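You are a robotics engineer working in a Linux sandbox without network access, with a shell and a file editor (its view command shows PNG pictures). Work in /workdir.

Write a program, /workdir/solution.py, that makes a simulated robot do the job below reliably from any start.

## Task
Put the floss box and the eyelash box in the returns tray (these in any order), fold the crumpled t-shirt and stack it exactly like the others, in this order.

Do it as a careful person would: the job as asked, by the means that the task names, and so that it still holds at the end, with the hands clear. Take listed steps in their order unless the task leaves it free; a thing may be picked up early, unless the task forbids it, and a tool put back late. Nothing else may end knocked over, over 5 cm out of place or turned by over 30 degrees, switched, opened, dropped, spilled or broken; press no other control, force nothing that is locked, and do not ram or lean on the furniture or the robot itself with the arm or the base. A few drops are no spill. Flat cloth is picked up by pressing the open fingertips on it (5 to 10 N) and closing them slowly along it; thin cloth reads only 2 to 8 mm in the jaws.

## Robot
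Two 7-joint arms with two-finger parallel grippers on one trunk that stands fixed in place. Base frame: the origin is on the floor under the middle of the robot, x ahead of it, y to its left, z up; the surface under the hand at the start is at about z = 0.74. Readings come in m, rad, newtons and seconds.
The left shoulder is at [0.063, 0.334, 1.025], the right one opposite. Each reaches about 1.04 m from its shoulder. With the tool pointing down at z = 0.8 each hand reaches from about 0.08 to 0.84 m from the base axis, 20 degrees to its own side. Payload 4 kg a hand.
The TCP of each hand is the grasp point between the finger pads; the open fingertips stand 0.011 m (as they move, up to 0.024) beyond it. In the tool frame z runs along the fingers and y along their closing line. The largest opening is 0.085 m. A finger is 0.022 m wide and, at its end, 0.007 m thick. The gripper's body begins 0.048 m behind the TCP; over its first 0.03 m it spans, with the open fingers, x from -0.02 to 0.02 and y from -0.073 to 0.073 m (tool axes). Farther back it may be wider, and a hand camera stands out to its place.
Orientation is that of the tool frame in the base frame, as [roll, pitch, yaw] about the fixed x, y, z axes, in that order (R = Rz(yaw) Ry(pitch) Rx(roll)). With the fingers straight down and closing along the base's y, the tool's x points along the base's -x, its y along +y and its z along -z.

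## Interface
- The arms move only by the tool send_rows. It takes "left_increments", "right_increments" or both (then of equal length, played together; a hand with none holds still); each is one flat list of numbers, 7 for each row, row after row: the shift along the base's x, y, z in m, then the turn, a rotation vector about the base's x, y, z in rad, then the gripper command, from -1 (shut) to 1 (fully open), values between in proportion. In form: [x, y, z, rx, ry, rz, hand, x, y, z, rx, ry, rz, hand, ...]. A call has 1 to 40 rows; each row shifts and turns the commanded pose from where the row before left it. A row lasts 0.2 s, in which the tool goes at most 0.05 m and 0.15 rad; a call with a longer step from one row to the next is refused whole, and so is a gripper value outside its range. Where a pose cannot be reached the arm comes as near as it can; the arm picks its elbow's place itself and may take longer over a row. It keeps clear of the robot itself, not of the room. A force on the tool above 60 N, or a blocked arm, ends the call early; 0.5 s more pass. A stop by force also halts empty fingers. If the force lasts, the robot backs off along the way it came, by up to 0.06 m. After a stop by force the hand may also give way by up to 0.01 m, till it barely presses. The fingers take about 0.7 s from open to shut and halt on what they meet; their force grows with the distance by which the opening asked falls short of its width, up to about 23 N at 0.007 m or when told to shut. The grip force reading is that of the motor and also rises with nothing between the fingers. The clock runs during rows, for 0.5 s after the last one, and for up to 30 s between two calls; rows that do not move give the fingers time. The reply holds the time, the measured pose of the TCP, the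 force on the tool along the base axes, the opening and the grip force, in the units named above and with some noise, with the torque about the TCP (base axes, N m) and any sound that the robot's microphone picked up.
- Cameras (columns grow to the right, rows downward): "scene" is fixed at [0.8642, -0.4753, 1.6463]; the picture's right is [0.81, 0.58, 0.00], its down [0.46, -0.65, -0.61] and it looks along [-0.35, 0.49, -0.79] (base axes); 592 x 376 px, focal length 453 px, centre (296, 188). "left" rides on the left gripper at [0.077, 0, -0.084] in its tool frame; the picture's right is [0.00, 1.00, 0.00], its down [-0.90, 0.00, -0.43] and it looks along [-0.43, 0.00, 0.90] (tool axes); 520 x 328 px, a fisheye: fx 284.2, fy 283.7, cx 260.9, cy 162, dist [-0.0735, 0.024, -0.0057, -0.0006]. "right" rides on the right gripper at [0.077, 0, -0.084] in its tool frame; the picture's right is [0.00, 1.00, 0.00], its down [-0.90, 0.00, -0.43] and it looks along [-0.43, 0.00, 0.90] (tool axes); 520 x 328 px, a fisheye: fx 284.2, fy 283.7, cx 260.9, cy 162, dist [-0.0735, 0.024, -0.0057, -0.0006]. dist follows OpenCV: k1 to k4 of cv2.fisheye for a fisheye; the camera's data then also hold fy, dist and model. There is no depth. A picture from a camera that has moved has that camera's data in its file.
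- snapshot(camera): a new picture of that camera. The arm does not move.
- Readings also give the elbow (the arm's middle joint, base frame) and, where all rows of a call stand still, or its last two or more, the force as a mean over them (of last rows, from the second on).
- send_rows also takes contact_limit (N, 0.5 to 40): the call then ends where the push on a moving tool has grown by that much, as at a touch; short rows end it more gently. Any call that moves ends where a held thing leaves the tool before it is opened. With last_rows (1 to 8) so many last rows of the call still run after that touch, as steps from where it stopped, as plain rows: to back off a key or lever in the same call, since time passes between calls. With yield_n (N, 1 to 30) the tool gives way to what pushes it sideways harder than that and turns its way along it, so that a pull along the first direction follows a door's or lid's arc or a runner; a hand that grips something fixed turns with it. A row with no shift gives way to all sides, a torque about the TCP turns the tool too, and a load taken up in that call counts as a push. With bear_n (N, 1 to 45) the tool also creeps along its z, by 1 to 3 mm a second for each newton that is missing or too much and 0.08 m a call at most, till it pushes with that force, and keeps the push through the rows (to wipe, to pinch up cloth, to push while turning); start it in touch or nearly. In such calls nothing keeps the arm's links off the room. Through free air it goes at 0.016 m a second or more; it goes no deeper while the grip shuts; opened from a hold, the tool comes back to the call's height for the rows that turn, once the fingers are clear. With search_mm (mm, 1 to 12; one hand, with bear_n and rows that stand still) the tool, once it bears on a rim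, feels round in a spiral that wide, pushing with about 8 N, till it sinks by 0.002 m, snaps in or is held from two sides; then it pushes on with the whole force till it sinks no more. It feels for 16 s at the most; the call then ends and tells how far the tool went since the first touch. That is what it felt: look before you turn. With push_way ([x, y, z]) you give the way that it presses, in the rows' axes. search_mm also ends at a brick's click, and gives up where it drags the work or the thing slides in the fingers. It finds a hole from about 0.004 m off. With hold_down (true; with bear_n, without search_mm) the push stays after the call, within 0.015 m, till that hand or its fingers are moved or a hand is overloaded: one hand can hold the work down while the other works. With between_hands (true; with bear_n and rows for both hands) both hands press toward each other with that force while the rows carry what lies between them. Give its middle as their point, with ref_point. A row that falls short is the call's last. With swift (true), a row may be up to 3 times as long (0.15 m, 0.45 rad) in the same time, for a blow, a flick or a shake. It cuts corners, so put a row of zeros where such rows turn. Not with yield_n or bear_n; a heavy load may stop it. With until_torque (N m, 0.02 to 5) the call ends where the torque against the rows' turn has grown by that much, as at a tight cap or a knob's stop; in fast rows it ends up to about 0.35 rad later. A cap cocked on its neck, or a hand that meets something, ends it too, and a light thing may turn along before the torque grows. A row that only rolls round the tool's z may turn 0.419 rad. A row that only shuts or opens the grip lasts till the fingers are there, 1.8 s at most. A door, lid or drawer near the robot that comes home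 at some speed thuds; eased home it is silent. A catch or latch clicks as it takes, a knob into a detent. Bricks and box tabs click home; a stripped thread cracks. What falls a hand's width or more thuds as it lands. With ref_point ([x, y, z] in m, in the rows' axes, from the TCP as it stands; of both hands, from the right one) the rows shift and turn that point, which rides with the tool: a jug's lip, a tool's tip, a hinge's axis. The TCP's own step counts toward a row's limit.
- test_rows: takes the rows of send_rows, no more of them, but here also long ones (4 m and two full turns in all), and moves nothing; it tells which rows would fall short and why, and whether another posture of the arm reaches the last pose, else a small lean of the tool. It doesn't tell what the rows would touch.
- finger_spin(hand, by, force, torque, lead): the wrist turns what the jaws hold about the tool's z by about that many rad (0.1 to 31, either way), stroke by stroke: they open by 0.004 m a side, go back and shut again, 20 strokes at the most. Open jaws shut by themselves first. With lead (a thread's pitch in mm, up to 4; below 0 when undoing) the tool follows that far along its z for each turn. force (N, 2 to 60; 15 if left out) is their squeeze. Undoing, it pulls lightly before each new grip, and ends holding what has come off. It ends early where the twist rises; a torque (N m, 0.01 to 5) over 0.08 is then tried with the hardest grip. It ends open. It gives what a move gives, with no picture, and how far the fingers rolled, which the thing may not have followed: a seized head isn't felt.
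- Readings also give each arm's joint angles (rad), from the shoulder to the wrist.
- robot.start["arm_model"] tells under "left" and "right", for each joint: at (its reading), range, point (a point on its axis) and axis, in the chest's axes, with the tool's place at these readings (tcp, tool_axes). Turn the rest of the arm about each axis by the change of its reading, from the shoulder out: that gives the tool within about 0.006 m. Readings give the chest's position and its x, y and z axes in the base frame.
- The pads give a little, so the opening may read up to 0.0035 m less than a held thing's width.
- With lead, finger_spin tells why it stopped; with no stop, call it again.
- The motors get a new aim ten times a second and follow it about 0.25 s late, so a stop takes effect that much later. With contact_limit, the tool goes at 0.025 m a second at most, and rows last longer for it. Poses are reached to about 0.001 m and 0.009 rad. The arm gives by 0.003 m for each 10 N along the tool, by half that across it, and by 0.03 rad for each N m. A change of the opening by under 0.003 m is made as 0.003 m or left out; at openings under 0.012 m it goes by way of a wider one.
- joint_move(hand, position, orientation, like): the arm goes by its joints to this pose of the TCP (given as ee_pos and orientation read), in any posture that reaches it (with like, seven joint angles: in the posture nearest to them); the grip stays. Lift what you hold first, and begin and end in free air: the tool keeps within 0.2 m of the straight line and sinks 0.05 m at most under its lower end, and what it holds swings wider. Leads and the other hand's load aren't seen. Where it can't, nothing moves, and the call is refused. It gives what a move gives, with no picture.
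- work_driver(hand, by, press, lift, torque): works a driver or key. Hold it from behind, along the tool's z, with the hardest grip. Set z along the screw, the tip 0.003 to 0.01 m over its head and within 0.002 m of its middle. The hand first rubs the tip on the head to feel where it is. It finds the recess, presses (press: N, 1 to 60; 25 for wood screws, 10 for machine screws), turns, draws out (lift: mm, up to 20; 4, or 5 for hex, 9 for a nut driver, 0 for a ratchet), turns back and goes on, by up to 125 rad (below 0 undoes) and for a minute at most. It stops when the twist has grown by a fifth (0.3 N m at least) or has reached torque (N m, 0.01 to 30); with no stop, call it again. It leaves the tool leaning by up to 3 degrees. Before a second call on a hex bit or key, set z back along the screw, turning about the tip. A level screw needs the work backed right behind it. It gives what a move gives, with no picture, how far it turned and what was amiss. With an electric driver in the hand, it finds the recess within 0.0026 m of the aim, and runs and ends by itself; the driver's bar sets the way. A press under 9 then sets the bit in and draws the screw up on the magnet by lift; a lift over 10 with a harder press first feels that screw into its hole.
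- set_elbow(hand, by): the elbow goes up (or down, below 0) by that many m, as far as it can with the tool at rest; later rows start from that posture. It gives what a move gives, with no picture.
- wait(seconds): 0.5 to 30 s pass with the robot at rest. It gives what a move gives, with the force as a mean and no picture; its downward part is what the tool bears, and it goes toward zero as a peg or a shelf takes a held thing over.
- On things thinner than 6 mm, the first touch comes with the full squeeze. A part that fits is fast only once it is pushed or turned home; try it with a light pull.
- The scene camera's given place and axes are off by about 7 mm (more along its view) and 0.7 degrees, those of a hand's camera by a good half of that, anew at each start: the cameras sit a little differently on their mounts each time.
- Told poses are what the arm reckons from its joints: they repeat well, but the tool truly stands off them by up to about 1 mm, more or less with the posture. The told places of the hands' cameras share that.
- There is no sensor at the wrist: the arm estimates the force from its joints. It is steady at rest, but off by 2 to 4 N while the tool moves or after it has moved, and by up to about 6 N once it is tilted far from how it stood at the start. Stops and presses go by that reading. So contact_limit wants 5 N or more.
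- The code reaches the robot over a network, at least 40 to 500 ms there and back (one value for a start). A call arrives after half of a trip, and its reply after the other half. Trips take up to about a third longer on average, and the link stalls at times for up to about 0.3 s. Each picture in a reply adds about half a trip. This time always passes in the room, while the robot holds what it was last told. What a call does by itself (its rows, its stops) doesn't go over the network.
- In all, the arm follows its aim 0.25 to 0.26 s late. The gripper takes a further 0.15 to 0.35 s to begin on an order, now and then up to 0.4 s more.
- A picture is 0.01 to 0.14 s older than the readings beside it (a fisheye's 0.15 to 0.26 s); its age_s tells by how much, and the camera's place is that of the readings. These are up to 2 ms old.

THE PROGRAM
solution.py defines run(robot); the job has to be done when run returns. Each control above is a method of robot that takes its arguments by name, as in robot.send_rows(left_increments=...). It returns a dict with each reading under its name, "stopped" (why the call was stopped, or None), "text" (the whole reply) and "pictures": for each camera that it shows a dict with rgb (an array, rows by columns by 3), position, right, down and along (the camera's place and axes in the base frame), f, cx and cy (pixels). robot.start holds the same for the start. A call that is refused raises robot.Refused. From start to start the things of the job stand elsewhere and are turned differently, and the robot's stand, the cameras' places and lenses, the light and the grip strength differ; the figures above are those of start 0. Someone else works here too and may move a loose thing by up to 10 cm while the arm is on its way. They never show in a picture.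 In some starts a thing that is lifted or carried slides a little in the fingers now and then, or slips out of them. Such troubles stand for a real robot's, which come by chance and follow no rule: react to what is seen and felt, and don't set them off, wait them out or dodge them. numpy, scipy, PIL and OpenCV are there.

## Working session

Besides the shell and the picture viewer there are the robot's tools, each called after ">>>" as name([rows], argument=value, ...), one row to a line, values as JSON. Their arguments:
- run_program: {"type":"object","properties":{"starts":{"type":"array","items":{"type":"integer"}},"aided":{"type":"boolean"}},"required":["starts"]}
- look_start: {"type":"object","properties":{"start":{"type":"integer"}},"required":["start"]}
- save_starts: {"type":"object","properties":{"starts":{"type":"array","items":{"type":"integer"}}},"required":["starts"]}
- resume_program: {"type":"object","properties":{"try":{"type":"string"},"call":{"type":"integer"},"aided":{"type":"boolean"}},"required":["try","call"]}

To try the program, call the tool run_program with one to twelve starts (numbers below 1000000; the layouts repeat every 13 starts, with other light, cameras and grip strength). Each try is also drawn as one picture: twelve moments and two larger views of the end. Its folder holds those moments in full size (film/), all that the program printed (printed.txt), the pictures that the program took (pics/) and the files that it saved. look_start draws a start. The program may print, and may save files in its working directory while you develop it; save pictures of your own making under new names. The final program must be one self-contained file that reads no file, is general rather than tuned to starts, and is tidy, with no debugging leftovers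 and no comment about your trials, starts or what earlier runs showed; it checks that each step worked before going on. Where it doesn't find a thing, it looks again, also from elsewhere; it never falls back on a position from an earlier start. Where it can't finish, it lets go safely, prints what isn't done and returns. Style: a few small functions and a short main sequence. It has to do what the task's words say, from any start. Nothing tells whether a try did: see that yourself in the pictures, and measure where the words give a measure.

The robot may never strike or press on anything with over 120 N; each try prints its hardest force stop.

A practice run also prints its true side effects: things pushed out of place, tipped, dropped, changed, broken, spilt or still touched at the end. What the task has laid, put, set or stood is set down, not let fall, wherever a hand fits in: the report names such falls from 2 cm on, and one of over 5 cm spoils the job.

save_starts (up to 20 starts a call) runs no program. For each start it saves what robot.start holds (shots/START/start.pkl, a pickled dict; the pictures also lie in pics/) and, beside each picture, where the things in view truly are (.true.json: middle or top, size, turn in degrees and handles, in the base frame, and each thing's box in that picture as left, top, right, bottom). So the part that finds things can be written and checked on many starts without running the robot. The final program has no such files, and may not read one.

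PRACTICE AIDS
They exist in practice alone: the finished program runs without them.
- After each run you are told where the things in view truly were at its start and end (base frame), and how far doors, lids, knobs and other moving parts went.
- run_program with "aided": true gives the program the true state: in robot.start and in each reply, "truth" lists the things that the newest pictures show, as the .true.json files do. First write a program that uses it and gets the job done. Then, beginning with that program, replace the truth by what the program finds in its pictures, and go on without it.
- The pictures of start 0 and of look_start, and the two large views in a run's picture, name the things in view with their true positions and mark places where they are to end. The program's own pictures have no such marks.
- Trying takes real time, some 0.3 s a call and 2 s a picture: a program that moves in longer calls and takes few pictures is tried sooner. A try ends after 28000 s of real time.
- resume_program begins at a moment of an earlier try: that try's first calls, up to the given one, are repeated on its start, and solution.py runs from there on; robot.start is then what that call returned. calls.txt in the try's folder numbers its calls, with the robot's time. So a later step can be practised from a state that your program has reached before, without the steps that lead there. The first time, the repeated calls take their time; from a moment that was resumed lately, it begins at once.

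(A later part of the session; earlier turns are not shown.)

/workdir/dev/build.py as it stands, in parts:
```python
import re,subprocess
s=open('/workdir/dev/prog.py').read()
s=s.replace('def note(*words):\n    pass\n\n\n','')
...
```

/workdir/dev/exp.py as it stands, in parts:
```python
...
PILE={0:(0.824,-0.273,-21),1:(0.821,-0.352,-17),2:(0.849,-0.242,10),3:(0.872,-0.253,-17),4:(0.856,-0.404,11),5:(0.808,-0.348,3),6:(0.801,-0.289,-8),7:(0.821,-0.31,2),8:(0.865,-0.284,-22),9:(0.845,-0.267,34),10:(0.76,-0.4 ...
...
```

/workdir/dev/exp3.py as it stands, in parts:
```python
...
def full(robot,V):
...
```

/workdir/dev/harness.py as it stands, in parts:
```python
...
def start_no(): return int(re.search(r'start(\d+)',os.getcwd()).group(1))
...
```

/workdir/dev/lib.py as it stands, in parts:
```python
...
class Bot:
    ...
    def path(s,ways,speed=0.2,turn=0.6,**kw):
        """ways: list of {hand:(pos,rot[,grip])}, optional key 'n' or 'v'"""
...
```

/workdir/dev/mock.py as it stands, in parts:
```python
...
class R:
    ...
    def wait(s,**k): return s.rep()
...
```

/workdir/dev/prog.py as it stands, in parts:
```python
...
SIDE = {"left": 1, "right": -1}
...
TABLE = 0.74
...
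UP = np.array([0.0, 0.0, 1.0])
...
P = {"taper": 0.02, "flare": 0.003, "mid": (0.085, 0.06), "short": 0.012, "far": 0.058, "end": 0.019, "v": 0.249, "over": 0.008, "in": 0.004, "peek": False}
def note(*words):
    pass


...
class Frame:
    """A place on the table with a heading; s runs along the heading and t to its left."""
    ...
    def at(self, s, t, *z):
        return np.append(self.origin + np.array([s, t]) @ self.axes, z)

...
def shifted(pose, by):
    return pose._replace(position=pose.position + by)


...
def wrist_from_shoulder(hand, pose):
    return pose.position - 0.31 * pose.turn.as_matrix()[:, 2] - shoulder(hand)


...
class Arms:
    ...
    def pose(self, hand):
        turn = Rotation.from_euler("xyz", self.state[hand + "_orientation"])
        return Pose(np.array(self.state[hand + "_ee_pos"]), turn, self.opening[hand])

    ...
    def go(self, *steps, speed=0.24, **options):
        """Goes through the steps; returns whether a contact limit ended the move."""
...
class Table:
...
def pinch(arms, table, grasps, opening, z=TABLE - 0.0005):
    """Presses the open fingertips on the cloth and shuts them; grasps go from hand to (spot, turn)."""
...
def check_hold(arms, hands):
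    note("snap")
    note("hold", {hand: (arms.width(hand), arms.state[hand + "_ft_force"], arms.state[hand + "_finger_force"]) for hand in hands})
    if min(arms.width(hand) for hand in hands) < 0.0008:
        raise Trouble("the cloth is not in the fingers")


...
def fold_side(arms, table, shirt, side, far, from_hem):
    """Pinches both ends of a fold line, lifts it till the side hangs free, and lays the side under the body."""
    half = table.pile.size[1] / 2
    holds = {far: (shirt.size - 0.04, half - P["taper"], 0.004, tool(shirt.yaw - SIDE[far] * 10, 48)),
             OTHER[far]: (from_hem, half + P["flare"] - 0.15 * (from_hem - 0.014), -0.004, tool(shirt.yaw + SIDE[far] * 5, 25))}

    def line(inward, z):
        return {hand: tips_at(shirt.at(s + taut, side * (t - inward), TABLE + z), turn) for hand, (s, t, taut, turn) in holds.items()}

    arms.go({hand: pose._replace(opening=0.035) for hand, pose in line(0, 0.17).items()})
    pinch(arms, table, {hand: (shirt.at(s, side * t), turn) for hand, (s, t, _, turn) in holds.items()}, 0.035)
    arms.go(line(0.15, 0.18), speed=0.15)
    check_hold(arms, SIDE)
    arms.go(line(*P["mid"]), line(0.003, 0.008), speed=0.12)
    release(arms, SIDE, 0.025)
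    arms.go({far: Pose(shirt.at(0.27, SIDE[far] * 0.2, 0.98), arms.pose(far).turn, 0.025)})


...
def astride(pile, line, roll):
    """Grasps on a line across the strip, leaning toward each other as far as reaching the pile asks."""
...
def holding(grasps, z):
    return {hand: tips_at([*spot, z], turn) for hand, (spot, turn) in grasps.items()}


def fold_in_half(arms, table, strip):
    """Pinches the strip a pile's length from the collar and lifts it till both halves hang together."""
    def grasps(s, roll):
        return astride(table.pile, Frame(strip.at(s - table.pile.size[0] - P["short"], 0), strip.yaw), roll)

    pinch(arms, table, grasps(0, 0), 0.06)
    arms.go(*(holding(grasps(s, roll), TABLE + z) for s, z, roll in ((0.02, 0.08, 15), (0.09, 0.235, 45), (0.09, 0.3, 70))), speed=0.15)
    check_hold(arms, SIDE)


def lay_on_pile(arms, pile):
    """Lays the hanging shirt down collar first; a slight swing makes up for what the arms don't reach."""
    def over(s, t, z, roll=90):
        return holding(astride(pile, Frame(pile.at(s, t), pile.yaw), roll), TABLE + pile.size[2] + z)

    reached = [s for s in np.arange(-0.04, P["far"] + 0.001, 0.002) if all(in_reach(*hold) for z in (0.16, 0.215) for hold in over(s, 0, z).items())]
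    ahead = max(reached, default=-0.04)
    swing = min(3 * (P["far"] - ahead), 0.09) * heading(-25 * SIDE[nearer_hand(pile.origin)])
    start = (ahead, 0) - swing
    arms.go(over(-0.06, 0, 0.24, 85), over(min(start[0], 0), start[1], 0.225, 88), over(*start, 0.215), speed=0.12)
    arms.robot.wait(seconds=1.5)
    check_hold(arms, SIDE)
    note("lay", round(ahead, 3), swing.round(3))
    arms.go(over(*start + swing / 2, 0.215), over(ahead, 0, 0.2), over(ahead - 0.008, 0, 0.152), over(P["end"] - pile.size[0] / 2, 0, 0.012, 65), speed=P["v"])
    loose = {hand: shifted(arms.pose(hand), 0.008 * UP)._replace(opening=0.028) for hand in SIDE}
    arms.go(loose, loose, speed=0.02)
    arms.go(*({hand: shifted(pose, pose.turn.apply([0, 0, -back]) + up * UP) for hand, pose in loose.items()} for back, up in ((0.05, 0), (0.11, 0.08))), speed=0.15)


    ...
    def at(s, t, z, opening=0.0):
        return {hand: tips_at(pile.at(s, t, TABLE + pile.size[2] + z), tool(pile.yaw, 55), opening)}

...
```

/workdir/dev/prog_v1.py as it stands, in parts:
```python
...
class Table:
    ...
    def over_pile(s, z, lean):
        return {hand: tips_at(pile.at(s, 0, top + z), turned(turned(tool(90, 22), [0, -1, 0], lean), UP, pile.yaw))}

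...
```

View /workdir/tmp/z.png

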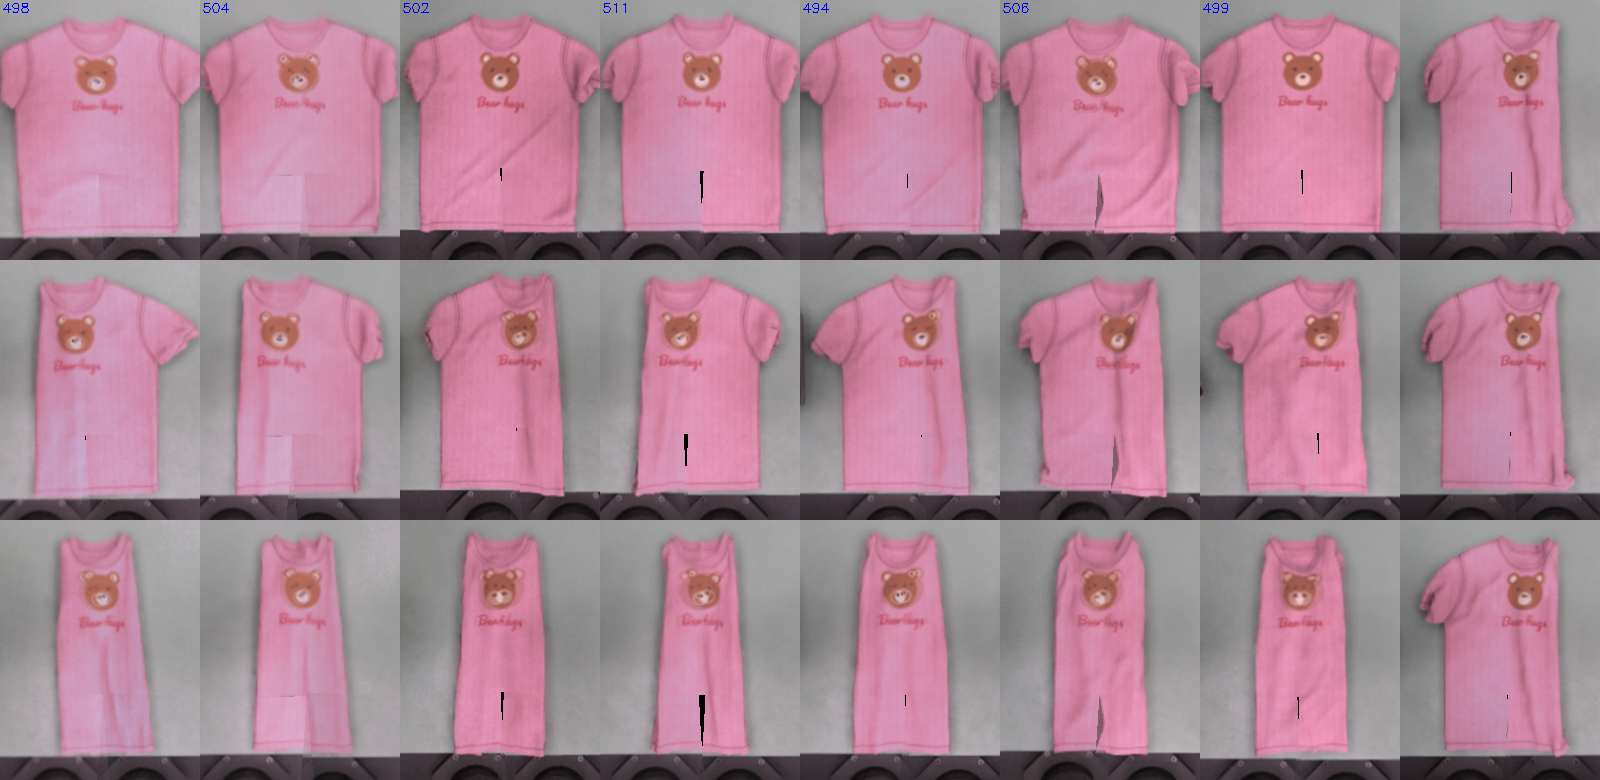

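```bash
cd /workdir; python3 - <<'E'
s=open('dev/prog.py').read()
a=s.index('def fold_in_half('); b=s.index('    loose = {hand: shifted(arms.pose(hand), 0.008 * UP)')
new='''def over_pile(pile, s, t, z, roll=90):
    return holding(astride(pile, Frame(pile.at(s, t), pile.yaw), roll), TABLE + pile.size[2] + z)


def shortfall(pile):
    """How far the hands stay short of the place over which the collar is to touch down."""
    def reached(s):
        return all(np.linalg.norm(wrist_from_shoulder(*hold)) < P["reach"] for z in (0.16, 0.215) for hold in over_pile(pile, s, 0, z).items())

    return next((by for by in np.arange(0, 0.1, 0.002) if reached(P["far"] - by)), 0.1)


def fold_in_half(arms, table, strip):
    """Pinches the strip a pile's length from the collar and lifts it till both halves hang together."""
    length = table.pile.size[0] + P["short"] - min(0.014, P["cut"] * shortfall(table.pile))

    def grasps(s, roll):
        return astride(table.pile, Frame(strip.at(s - length, 0), strip.yaw), roll)

    pinch(arms, table, grasps(0, 0), 0.06)
    arms.go(*(holding(grasps(s, roll), TABLE + z) for s, z, roll in P["lift"]), speed=0.15)
    check_hold(arms, SIDE)


def lay_on_pile(arms, pile):
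    """Lays the hanging shirt down collar first; a slight swing makes up for what the arms don't reach."""
    def over(s, z, roll=90):
        return over_pile(pile, s, 0, z, roll)

    ahead, swing = P["far"] - shortfall(pile), min(P["gain"] * shortfall(pile), 0.07)
    arms.go(over(-0.06, 0.24, 85), over(min(ahead - swing, 0), 0.225, 88), over(ahead - swing, 0.215), speed=0.12)
    arms.robot.wait(seconds=1.5)
    check_hold(arms, SIDE)
    note("lay", round(ahead, 3), round(swing, 3))
    arms.go(over(ahead - swing / 2, 0.215), over(ahead, 0.2), over(ahead - 0.008, 0.152), over(P["end"] - pile.size[0] / 2, 0.012, 65), speed=P["v"])
'''
s=s[:a]+new+s[b:]
import re
s=re.sub(r'\nP = \{.*\}\n','\nP = {"taper": 0.02, "flare": -0.006, "mid": (0.08, 0.06), "short": 0.012, "far": 0.056, "end": 0.018, "v": 0.249, "over": 0.008, "in": 0.004, "peek": False,\n     "reach": 0.718, "cut": 0.25, "gain": 2.5, "lift": ((0.02, 0.08, 15), (0.09, 0.235, 45), (0.09, 0.3, 70))}\n',s)
s=s.replace('half + P["flare"] - 0.15 * (from_hem - 0.014)','half + P["flare"]')
open('dev/prog.py','w').write(s)
E
cat > dev/var048.py <<'E'
def variant(k):
    j=k//13; V=dict(peek=False)
    V['tag']=('P' if j%2 else 'A')+('T' if (j//2+k%13)%2 else 't')+('S' if (j//4+j+j//2)%2 else 'W')
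    if 'P' in V['tag']: V['lift']=((0.04,0.07,15),(0.12,0.16,40),(0.175,0.235,60),(0.16,0.3,75))
    if 'T' in V['tag']: V['taper']=0.028
    if 'S' in V['tag']: V.update(reach=0.726,cut=0.5,gain=0,v=0.12)
    return V
E
cat > solution.py <<'E'
import sys; sys.path.insert(0,'/workdir/dev')
import exp3,harness,var048
V=var048.variant(harness.start_no())
def run(robot):
    exp3.full(robot,V)
E
python3 - <<'E'
import sys; sys.path.insert(0,'dev')
from var048 import variant
from prog import *
from exp import PILE
K=[13*j+4 for j in range(40,48)]+[13*j+12 for j in range(40,44)]+[13*j+10 for j in range(40,44)]+[13*j+8 for j in range(44,48)]+[13*j+1 for j in (41,44)]+[13*j+9 for j in (42,43)]
print(K); print([(k%13,variant(k)['tag']) for k in K])
lane={4:-0.02,12:0.05,10:-0.075,8:0.08,1:0,9:0.14,0:0.07,2:0.085}
for L,y in lane.items():
    p=PILE[L]; pile=Frame(p[:2],p[2],(0.224,0.184,0.06))
    print(L,[[round(np.linalg.norm(wrist_from_shoulder(*h)),3) for h in holding(astride(pile,Frame((0.705+s,y),0),r),TABLE+z).items()] for s,z,r in ((0,0,0),)+variant(13)['lift']])
E
python3 dev/mock.py 034_start9 537; tail -8 tmp/log.txt | cut -c1-200
```

```text
[524, 537, 550, 563, 576, 589, 602, 615, 532, 545, 558, 571, 530, 543, 556, 569, 580, 593, 606, 619, 534, 573, 555, 568]
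[(4, 'AtW'), (4, 'PtS'), (4, 'ATS'), (4, 'PTW'), (4, 'AtS'), (4, 'PtW'), (4, 'ATW'), (4, 'PTS'), (12, 'AtW'), (12, 'PtS'), (12, 'ATS'), (12, 'PTW'), (10, 'AtW'), (10, 'PtS'), (10, 'ATS'), (10, 'PTW'), (8, 'AtS'), (8, 'PtW'), (8, 'ATW'), (8, 'PTS'), (1, 'PTS'), (1, 'ATS'), (9, 'AtS'), (9, 'PtW')]
4 [[np.float64(0.656), np.float64(0.647)], [np.float64(0.624), np.float64(0.632)], [np.float64(0.594), np.float64(0.637)], [np.float64(0.581), np.float64(0.65)], [np.float64(0.536), np.float64(0.617)]]
12 [[np.float64(0.651), np.float64(0.661)], [np.float64(0.633), np.float64(0.626)], [np.float64(0.632), np.float64(0.589)], [np.float64(0.641), np.float64(0.571)], [np.float64(0.606), np.float64(0.524)]]
10 [[np.float64(0.647), np.float64(0.653)], [np.float64(0.614), np.float64(0.638)], [np.float64(0.584), np.float64(0.642)], [np.float64(0.571), np.float64(0.655)], [np.float64(0.525), np.float64(0.622)]]
8 [[np.float64(0.656), np.float64(0.654)], [np.float64(0.637), np.float64(0.619)], [np.float64(0.637), np.float64(0.582)], [np.float64(0.645), np.float64(0.564)], [np.float64(0.611), np.float64(0.516)]]
1 [[np.float64(0.646), np.float64(0.659)], [np.float64(0.625), np.float64(0.627)], [np.float64(0.62), np.float64(0.597)], [np.float64(0.626), np.float64(0.584)], [np.float64(0.589), np.float64(0.54)]]
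9 [[np.float64(0.706), np.float64(0.659)], [np.float64(0.676), np.float64(0.645)], [np.float64(0.649), np.float64(0.652)], [np.float64(0.637), np.float64(0.665)], [np.float64(0.596), np.float64(0.634)]]
0 [[np.float64(0.654), np.float64(0.654)], [np.float64(0.636), np.float64(0.619)], [np.float64(0.635), np.float64(0.583)], [np.float64(0.644), np.float64(0.566)], [np.float64(0.609), np.float64(0.519)]]
2 [[np.float64(0.684), np.float64(0.645)], [np.float64(0.653), np.float64(0.624)], [np.float64(0.625), np.float64(0.618)], [np.float64(0.613), np.float64(0.623)], [np.float64(0.571), np.float64(0.586)]]
[85 0s] hold {'right': (0.003, [0, 0, 0], 0), 'left': (0.003, [0, 0, 0], 0)}
[86 0s] hold {'left': (0.003, [0, 0, 0], 0), 'right': (0.003, [0, 0, 0], 0)}
[88 0s] hold {'left': (0.003, [0, 0, 0], 0), 'right': (0.003, [0, 0, 0], 0)}
[88 0s] lay 0.056 0.0
[93 0s] result 0 [-0.105 -0.081] [0.1   0.086]
[99 0s] result 1 [-0.105 -0.081] [0.1   0.086]
[99 0s] print 0.04318441
[102 0s] end real 7 None
```

>>> run_program(starts=[524,537,550,563,576,589,602,615,532,545,558,571], aided=true)

```text
start 524: the program ran to its end; ended at 301 s after 164 calls; force stops 0; side effects: none; picture: runs/048_start524/film.png
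truly, at the start (base frame, m): floss box middle [0.588, 0.247, 0.752], turned -18.0 degrees; returns top [0.753, 0.304, 0.744], turned -64.0 degrees; eyelash box middle [0.616, -0.31, 0.75], turned 159.0 degrees; pink t-shirt middle [0.743, 0.032, 0.752], its own corners (two of the hem, then the upper outer ends) [[0.894, 0.083, 0.762], [0.69, 0.04, 0.771], [0.666, -0.2, 0.741], [0.63, 0.129, 0.753]], the middle of its top edge [0.797, 0.017, 0.742], 42% lying open; returns tray middle [0.753, 0.304, 0.76], turned -64.0 degrees
truly, at the end (base frame, m): floss box middle [0.79, 0.322, 0.756], turned 116.0 degrees; returns top [0.753, 0.304, 0.744], turned -64.0 degrees; eyelash box middle [0.717, 0.283, 0.754], turned -155.0 degrees; pink t-shirt middle [0.849, -0.409, 0.817], its own corners (two of the hem, then the upper outer ends) [[0.891, -0.307, 0.804], [0.943, -0.449, 0.804], [0.882, -0.41, 0.813], [0.891, -0.39, 0.822]], the middle of its top edge [0.934, -0.409, 0.804], 25% lying open; folded pink t-shirt middle [0.857, -0.404, 0.792], turned -79.0 degrees; folded pink t-shirt middle [0.857, -0.399, 0.771], turned -78.0 degrees; folded pink t-shirt middle [0.864, -0.403, 0.75], turned -81.0 degrees; returns tray middle [0.753, 0.304, 0.76], turned -64.0 degrees

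start 537: the program ran to its end; ended at 282 s after 144 calls; force stops 0; side effects: none; picture: runs/048_start537/film.png
truly, at the start (base frame, m): floss box middle [0.588, 0.247, 0.752], turned -18.0 degrees; returns top [0.753, 0.304, 0.744], turned -64.0 degrees; eyelash box middle [0.616, -0.31, 0.75], turned 159.0 degrees; pink t-shirt middle [0.743, 0.032, 0.752], its own corners (two of the hem, then the upper outer ends) [[0.894, 0.083, 0.762], [0.69, 0.04, 0.771], [0.666, -0.2, 0.741], [0.63, 0.129, 0.753]], the middle of its top edge [0.797, 0.017, 0.742], 42% lying open; returns tray middle [0.753, 0.304, 0.76], turned -64.0 degrees
truly, at the end (base frame, m): floss box middle [0.786, 0.321, 0.756], turned 116.0 degrees; returns top [0.753, 0.304, 0.744], turned -64.0 degrees; eyelash box middle [0.714, 0.286, 0.754], turned -154.0 degrees; pink t-shirt middle [0.83, -0.409, 0.819], its own corners (two of the hem, then the upper outer ends) [[0.89, -0.335, 0.804], [0.898, -0.418, 0.81], [0.881, -0.381, 0.806], [0.893, -0.378, 0.804]], the middle of its top edge [0.937, -0.4, 0.804], 25% lying open; folded pink t-shirt middle [0.856, -0.404, 0.792], turned -79.0 degrees; folded pink t-shirt middle [0.856, -0.399, 0.771], turned -78.0 degrees; folded pink t-shirt middle [0.864, -0.403, 0.75], turned -81.0 degrees; returns tray middle [0.753, 0.304, 0.76], turned -64.0 degrees

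start 550: the program ran to its end; ended at 299 s after 168 calls; force stops 0; side effects: none; picture: runs/048_start550/film.png
truly, at the start (base frame, m): floss box middle [0.588, 0.247, 0.752], turned -18.0 degrees; returns top [0.753, 0.304, 0.744], turned -64.0 degrees; eyelash box middle [0.616, -0.31, 0.75], turned 159.0 degrees; pink t-shirt middle [0.743, 0.032, 0.752], its own corners (two of the hem, then the upper outer ends) [[0.894, 0.083, 0.762], [0.69, 0.04, 0.771], [0.666, -0.2, 0.741], [0.63, 0.129, 0.753]], the middle of its top edge [0.797, 0.017, 0.742], 42% lying open; returns tray middle [0.753, 0.304, 0.76], turned -64.0 degrees
truly, at the end (base frame, m): floss box middle [0.788, 0.321, 0.756], turned 116.0 degrees; returns top [0.753, 0.304, 0.744], turned -64.0 degrees; eyelash box middle [0.718, 0.29, 0.754], turned -154.0 degrees; pink t-shirt middle [0.837, -0.404, 0.819], its own corners (two of the hem, then the upper outer ends) [[0.907, -0.355, 0.804], [0.927, -0.455, 0.804], [0.87, -0.393, 0.81], [0.851, -0.362, 0.827]], the middle of its top edge [0.938, -0.398, 0.804], 25% lying open; folded pink t-shirt middle [0.856, -0.404, 0.792], turned -79.0 degrees; folded pink t-shirt middle [0.857, -0.399, 0.771], turned -78.0 degrees; folded pink t-shirt middle [0.864, -0.403, 0.75], turned -81.0 degrees; returns tray middle [0.753, 0.304, 0.76], turned -64.0 degrees

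start 563: the program ran to its end; ended at 280 s after 142 calls; force stops 0; side effects: none; picture: runs/048_start563/film.png
truly, at the start (base frame, m): floss box middle [0.588, 0.247, 0.752], turned -18.0 degrees; returns top [0.753, 0.304, 0.744], turned -64.0 degrees; eyelash box middle [0.616, -0.31, 0.75], turned 159.0 degrees; pink t-shirt middle [0.743, 0.032, 0.752], its own corners (two of the hem, then the upper outer ends) [[0.894, 0.083, 0.762], [0.69, 0.04, 0.771], [0.666, -0.2, 0.741], [0.63, 0.129, 0.753]], the middle of its top edge [0.797, 0.017, 0.742], 42% lying open; returns tray middle [0.753, 0.304, 0.76], turned -64.0 degrees
truly, at the end (base frame, m): floss box middle [0.788, 0.323, 0.756], turned 116.0 degrees; returns top [0.753, 0.304, 0.744], turned -64.0 degrees; eyelash box middle [0.717, 0.29, 0.754], turned -154.0 degrees; pink t-shirt middle [0.836, -0.405, 0.818], its own corners (two of the hem, then the upper outer ends) [[0.911, -0.336, 0.804], [0.926, -0.428, 0.805], [0.875, -0.378, 0.808], [0.852, -0.39, 0.814]], the middle of its top edge [0.949, -0.409, 0.804], 26% lying open; folded pink t-shirt middle [0.856, -0.404, 0.792], turned -79.0 degrees; folded pink t-shirt middle [0.856, -0.399, 0.771], turned -78.0 degrees; folded pink t-shirt middle [0.864, -0.403, 0.75], turned -81.0 degrees; returns tray middle [0.753, 0.304, 0.76], turned -64.0 degrees

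start 576: the program ran to its end; ended at 275 s after 144 calls; force stops 0; side effects: none; picture: runs/048_start576/film.png
truly, at the start (base frame, m): floss box middle [0.588, 0.247, 0.752], turned -18.0 degrees; returns top [0.753, 0.304, 0.744], turned -64.0 degrees; eyelash box middle [0.616, -0.31, 0.75], turned 159.0 degrees; pink t-shirt middle [0.743, 0.032, 0.752], its own corners (two of the hem, then the upper outer ends) [[0.894, 0.083, 0.762], [0.69, 0.04, 0.771], [0.666, -0.2, 0.741], [0.63, 0.129, 0.753]], the middle of its top edge [0.797, 0.017, 0.742], 42% lying open; returns tray middle [0.753, 0.304, 0.76], turned -64.0 degrees
truly, at the end (base frame, m): floss box middle [0.789, 0.322, 0.756], turned 116.0 degrees; returns top [0.753, 0.304, 0.744], turned -64.0 degrees; eyelash box middle [0.718, 0.286, 0.754], turned -154.0 degrees; pink t-shirt middle [0.834, -0.406, 0.82], its own corners (two of the hem, then the upper outer ends) [[0.896, -0.347, 0.804], [0.898, -0.459, 0.814], [0.878, -0.425, 0.807], [0.855, -0.394, 0.824]], the middle of its top edge [0.936, -0.411, 0.804], 25% lying open; folded pink t-shirt middle [0.856, -0.404, 0.792], turned -79.0 degrees; folded pink t-shirt middle [0.856, -0.399, 0.771], turned -78.0 degrees; folded pink t-shirt middle [0.864, -0.403, 0.75], turned -81.0 degrees; returns tray middle [0.753, 0.304, 0.76], turned -64.0 degrees

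start 589: the program ran to its end; ended at 274 s after 167 calls; force stops 0; side effects: none; picture: runs/048_start589/film.png
truly, at the start (base frame, m): floss box middle [0.588, 0.247, 0.752], turned -18.0 degrees; returns top [0.753, 0.304, 0.744], turned -64.0 degrees; eyelash box middle [0.616, -0.31, 0.75], turned 159.0 degrees; pink t-shirt middle [0.743, 0.032, 0.752], its own corners (two of the hem, then the upper outer ends) [[0.894, 0.083, 0.762], [0.69, 0.04, 0.771], [0.666, -0.2, 0.741], [0.63, 0.129, 0.753]], the middle of its top edge [0.797, 0.017, 0.742], 42% lying open; returns tray middle [0.753, 0.304, 0.76], turned -64.0 degrees
truly, at the end (base frame, m): floss box middle [0.787, 0.325, 0.756], turned 116.0 degrees; returns top [0.753, 0.304, 0.744], turned -64.0 degrees; eyelash box middle [0.715, 0.286, 0.754], turned -154.0 degrees; pink t-shirt middle [0.84, -0.404, 0.817], its own corners (two of the hem, then the upper outer ends) [[0.915, -0.325, 0.806], [0.934, -0.412, 0.806], [0.879, -0.345, 0.825], [0.896, -0.403, 0.809]], the middle of its top edge [0.948, -0.401, 0.804], 27% lying open; folded pink t-shirt middle [0.856, -0.404, 0.792], turned -79.0 degrees; folded pink t-shirt middle [0.856, -0.399, 0.771], turned -78.0 degrees; folded pink t-shirt middle [0.864, -0.403, 0.75], turned -80.0 degrees; returns tray middle [0.753, 0.304, 0.76], turned -64.0 degrees

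start 602: the program ran to its end; ended at 309 s after 147 calls; force stops 0; side effects: none; picture: runs/048_start602/film.png
truly, at the start (base frame, m): floss box middle [0.588, 0.247, 0.752], turned -18.0 degrees; returns top [0.753, 0.304, 0.744], turned -64.0 degrees; eyelash box middle [0.616, -0.31, 0.75], turned 159.0 degrees; pink t-shirt middle [0.743, 0.032, 0.752], its own corners (two of the hem, then the upper outer ends) [[0.894, 0.083, 0.762], [0.69, 0.04, 0.771], [0.666, -0.2, 0.741], [0.63, 0.129, 0.753]], the middle of its top edge [0.797, 0.017, 0.742], 42% lying open; returns tray middle [0.753, 0.304, 0.76], turned -64.0 degrees
truly, at the end (base frame, m): floss box middle [0.79, 0.32, 0.756], turned 115.0 degrees; returns top [0.753, 0.304, 0.744], turned -64.0 degrees; eyelash box middle [0.716, 0.287, 0.754], turned -154.0 degrees; pink t-shirt middle [0.837, -0.399, 0.817], its own corners (two of the hem, then the upper outer ends) [[0.909, -0.341, 0.805], [0.915, -0.401, 0.804], [0.9, -0.377, 0.812], [0.836, -0.356, 0.831]], the middle of its top edge [0.947, -0.391, 0.804], 27% lying open; folded pink t-shirt middle [0.856, -0.404, 0.792], turned -79.0 degrees; folded pink t-shirt middle [0.856, -0.399, 0.771], turned -78.0 degrees; folded pink t-shirt middle [0.864, -0.403, 0.75], turned -81.0 degrees; returns tray middle [0.753, 0.304, 0.76], turned -64.0 degrees

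start 615: the program ran to its end; ended at 281 s after 149 calls; force stops 0; side effects: none; picture: runs/048_start615/film.png
truly, at the start (base frame, m): floss box middle [0.588, 0.247, 0.752], turned -18.0 degrees; returns top [0.753, 0.304, 0.744], turned -64.0 degrees; eyelash box middle [0.616, -0.31, 0.75], turned 159.0 degrees; pink t-shirt middle [0.743, 0.032, 0.752], its own corners (two of the hem, then the upper outer ends) [[0.894, 0.083, 0.762], [0.69, 0.04, 0.771], [0.666, -0.2, 0.741], [0.63, 0.129, 0.753]], the middle of its top edge [0.797, 0.017, 0.742], 42% lying open; returns tray middle [0.753, 0.304, 0.76], turned -64.0 degrees
truly, at the end (base frame, m): floss box middle [0.787, 0.323, 0.756], turned 116.0 degrees; returns top [0.753, 0.304, 0.744], turned -64.0 degrees; eyelash box middle [0.712, 0.285, 0.754], turned -154.0 degrees; pink t-shirt middle [0.837, -0.403, 0.817], its own corners (two of the hem, then the upper outer ends) [[0.878, -0.318, 0.805], [0.905, -0.433, 0.809], [0.894, -0.371, 0.803], [0.895, -0.359, 0.812]], the middle of its top edge [0.947, -0.42, 0.804], 28% lying open; folded pink t-shirt middle [0.856, -0.404, 0.792], turned -79.0 degrees; folded pink t-shirt middle [0.857, -0.399, 0.771], turned -78.0 degrees; folded pink t-shirt middle [0.864, -0.403, 0.75], turned -81.0 degrees; returns tray middle [0.753, 0.304, 0.76], turned -64.0 degrees

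start 532: the program ran to its end; ended at 303 s after 139 calls; force stops 0; side effects: none; picture: runs/048_start532/film.png
truly, at the start (base frame, m): floss box middle [0.604, 0.231, 0.752], turned -15.0 degrees; returns top [0.728, 0.4, 0.744], turned -92.0 degrees; eyelash box middle [0.571, -0.399, 0.75], turned 153.0 degrees; pink t-shirt middle [0.658, 0.046, 0.752], its own corners (two of the hem, then the upper outer ends) [[0.799, 0.119, 0.763], [0.604, 0.045, 0.771], [0.617, -0.196, 0.741], [0.532, 0.124, 0.753]], the middle of its top edge [0.713, 0.039, 0.742], 42% lying open; returns tray middle [0.728, 0.4, 0.76], turned -92.0 degrees; folded pink t-shirt middle [0.829, -0.346, 0.792], turned -122.0 degrees
truly, at the end (base frame, m): floss box middle [0.768, 0.4, 0.756], turned 88.0 degrees; returns top [0.728, 0.4, 0.744], turned -92.0 degrees; eyelash box middle [0.684, 0.4, 0.754], turned 178.0 degrees; pink t-shirt middle [0.815, -0.342, 0.815], its own corners (two of the hem, then the upper outer ends) [[0.894, -0.359, 0.806], [0.877, -0.409, 0.807], [0.875, -0.334, 0.815], [0.842, -0.386, 0.818]], the middle of its top edge [0.91, -0.393, 0.804], 28% lying open; folded pink t-shirt middle [0.83, -0.346, 0.792], turned -122.0 degrees; folded pink t-shirt middle [0.826, -0.341, 0.771], turned -121.0 degrees; folded pink t-shirt middle [0.828, -0.349, 0.75], turned -123.0 degrees; returns tray middle [0.728, 0.4, 0.76], turned -92.0 degrees

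start 545: the program ran to its end; ended at 304 s after 139 calls; force stops 0; side effects: none; picture: runs/048_start545/film.png
truly, at the start (base frame, m): floss box middle [0.604, 0.231, 0.752], turned -15.0 degrees; returns top [0.728, 0.4, 0.744], turned -92.0 degrees; eyelash box middle [0.571, -0.399, 0.75], turned 153.0 degrees; pink t-shirt middle [0.658, 0.046, 0.752], its own corners (two of the hem, then the upper outer ends) [[0.799, 0.119, 0.763], [0.604, 0.045, 0.771], [0.617, -0.196, 0.741], [0.532, 0.124, 0.753]], the middle of its top edge [0.713, 0.039, 0.742], 42% lying open; returns tray middle [0.728, 0.4, 0.76], turned -92.0 degrees; folded pink t-shirt middle [0.829, -0.346, 0.792], turned -122.0 degrees; folded pink t-shirt middle [0.826, -0.341, 0.771], turned -121.0 degrees
truly, at the end (base frame, m): floss box middle [0.768, 0.398, 0.756], turned 88.0 degrees; returns top [0.728, 0.4, 0.744], turned -92.0 degrees; eyelash box middle [0.69, 0.403, 0.754], turned 177.0 degrees; pink t-shirt middle [0.811, -0.335, 0.817], its own corners (two of the hem, then the upper outer ends) [[0.89, -0.343, 0.804], [0.86, -0.418, 0.804], [0.873, -0.337, 0.821], [0.828, -0.389, 0.826]], the middle of its top edge [0.905, -0.381, 0.804], 26% lying open; folded pink t-shirt middle [0.83, -0.346, 0.792], turned -122.0 degrees; folded pink t-shirt middle [0.826, -0.341, 0.771], turned -121.0 degrees; folded pink t-shirt middle [0.828, -0.349, 0.75], turned -123.0 degrees; returns tray middle [0.728, 0.4, 0.76], turned -92.0 degrees

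start 558: the program ran to its end; ended at 311 s after 155 calls; force stops 0; side effects: none; picture: runs/048_start558/film.png
truly, at the start (base frame, m): floss box middle [0.604, 0.231, 0.752], turned -15.0 degrees; returns top [0.728, 0.4, 0.744], turned -92.0 degrees; eyelash box middle [0.571, -0.399, 0.75], turned 153.0 degrees; pink t-shirt middle [0.658, 0.046, 0.752], its own corners (two of the hem, then the upper outer ends) [[0.799, 0.119, 0.763], [0.604, 0.045, 0.771], [0.617, -0.196, 0.741], [0.532, 0.124, 0.753]], the middle of its top edge [0.713, 0.039, 0.742], 42% lying open; folded pink t-shirt middle [0.829, -0.346, 0.792], turned -122.0 degrees; folded pink t-shirt middle [0.826, -0.341, 0.771], turned -121.0 degrees; folded pink t-shirt middle [0.828, -0.349, 0.75], turned -123.0 degrees; returns tray middle [0.728, 0.4, 0.76], turned -92.0 degrees
truly, at the end (base frame, m): floss box middle [0.769, 0.401, 0.756], turned 88.0 degrees; returns top [0.728, 0.4, 0.744], turned -92.0 degrees; eyelash box middle [0.689, 0.404, 0.754], turned 178.0 degrees; pink t-shirt middle [0.812, -0.336, 0.818], its own corners (two of the hem, then the upper outer ends) [[0.895, -0.338, 0.804], [0.855, -0.409, 0.813], [0.86, -0.348, 0.818], [0.85, -0.396, 0.825]], the middle of its top edge [0.893, -0.386, 0.804], 25% lying open; folded pink t-shirt middle [0.83, -0.346, 0.792], turned -122.0 degrees; folded pink t-shirt middle [0.826, -0.341, 0.771], turned -120.0 degrees; folded pink t-shirt middle [0.828, -0.349, 0.75], turned -123.0 degrees; returns tray middle [0.728, 0.4, 0.76], turned -92.0 degrees
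Trying again: the floss box is not in the fingers

start 571: the program ran to its end; ended at 268 s after 139 calls; force stops 0; side effects: none; picture: runs/048_start571/film.png
truly, at the start (base frame, m): floss box middle [0.604, 0.231, 0.752], turned -15.0 degrees; returns top [0.728, 0.4, 0.744], turned -92.0 degrees; eyelash box middle [0.571, -0.399, 0.75], turned 153.0 degrees; pink t-shirt middle [0.658, 0.046, 0.752], its own corners (two of the hem, then the upper outer ends) [[0.799, 0.119, 0.763], [0.604, 0.045, 0.771], [0.617, -0.196, 0.741], [0.532, 0.124, 0.753]], the middle of its top edge [0.713, 0.039, 0.742], 42% lying open; returns tray middle [0.728, 0.4, 0.76], turned -92.0 degrees; folded pink t-shirt middle [0.829, -0.346, 0.792], turned -122.0 degrees; folded pink t-shirt middle [0.826, -0.341, 0.771], turned -121.0 degrees
truly, at the end (base frame, m): floss box middle [0.769, 0.397, 0.756], turned 88.0 degrees; returns top [0.728, 0.4, 0.744], turned -92.0 degrees; eyelash box middle [0.688, 0.401, 0.754], turned 178.0 degrees; pink t-shirt middle [0.814, -0.34, 0.816], its own corners (two of the hem, then the upper outer ends) [[0.907, -0.334, 0.804], [0.859, -0.403, 0.804], [0.873, -0.335, 0.821], [0.819, -0.407, 0.828]], the middle of its top edge [0.908, -0.382, 0.804], 27% lying open; folded pink t-shirt middle [0.83, -0.346, 0.792], turned -122.0 degrees; folded pink t-shirt middle [0.826, -0.341, 0.771], turned -120.0 degrees; folded pink t-shirt middle [0.828, -0.349, 0.75], turned -123.0 degrees; returns tray middle [0.728, 0.4, 0.76], turned -92.0 degrees
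```

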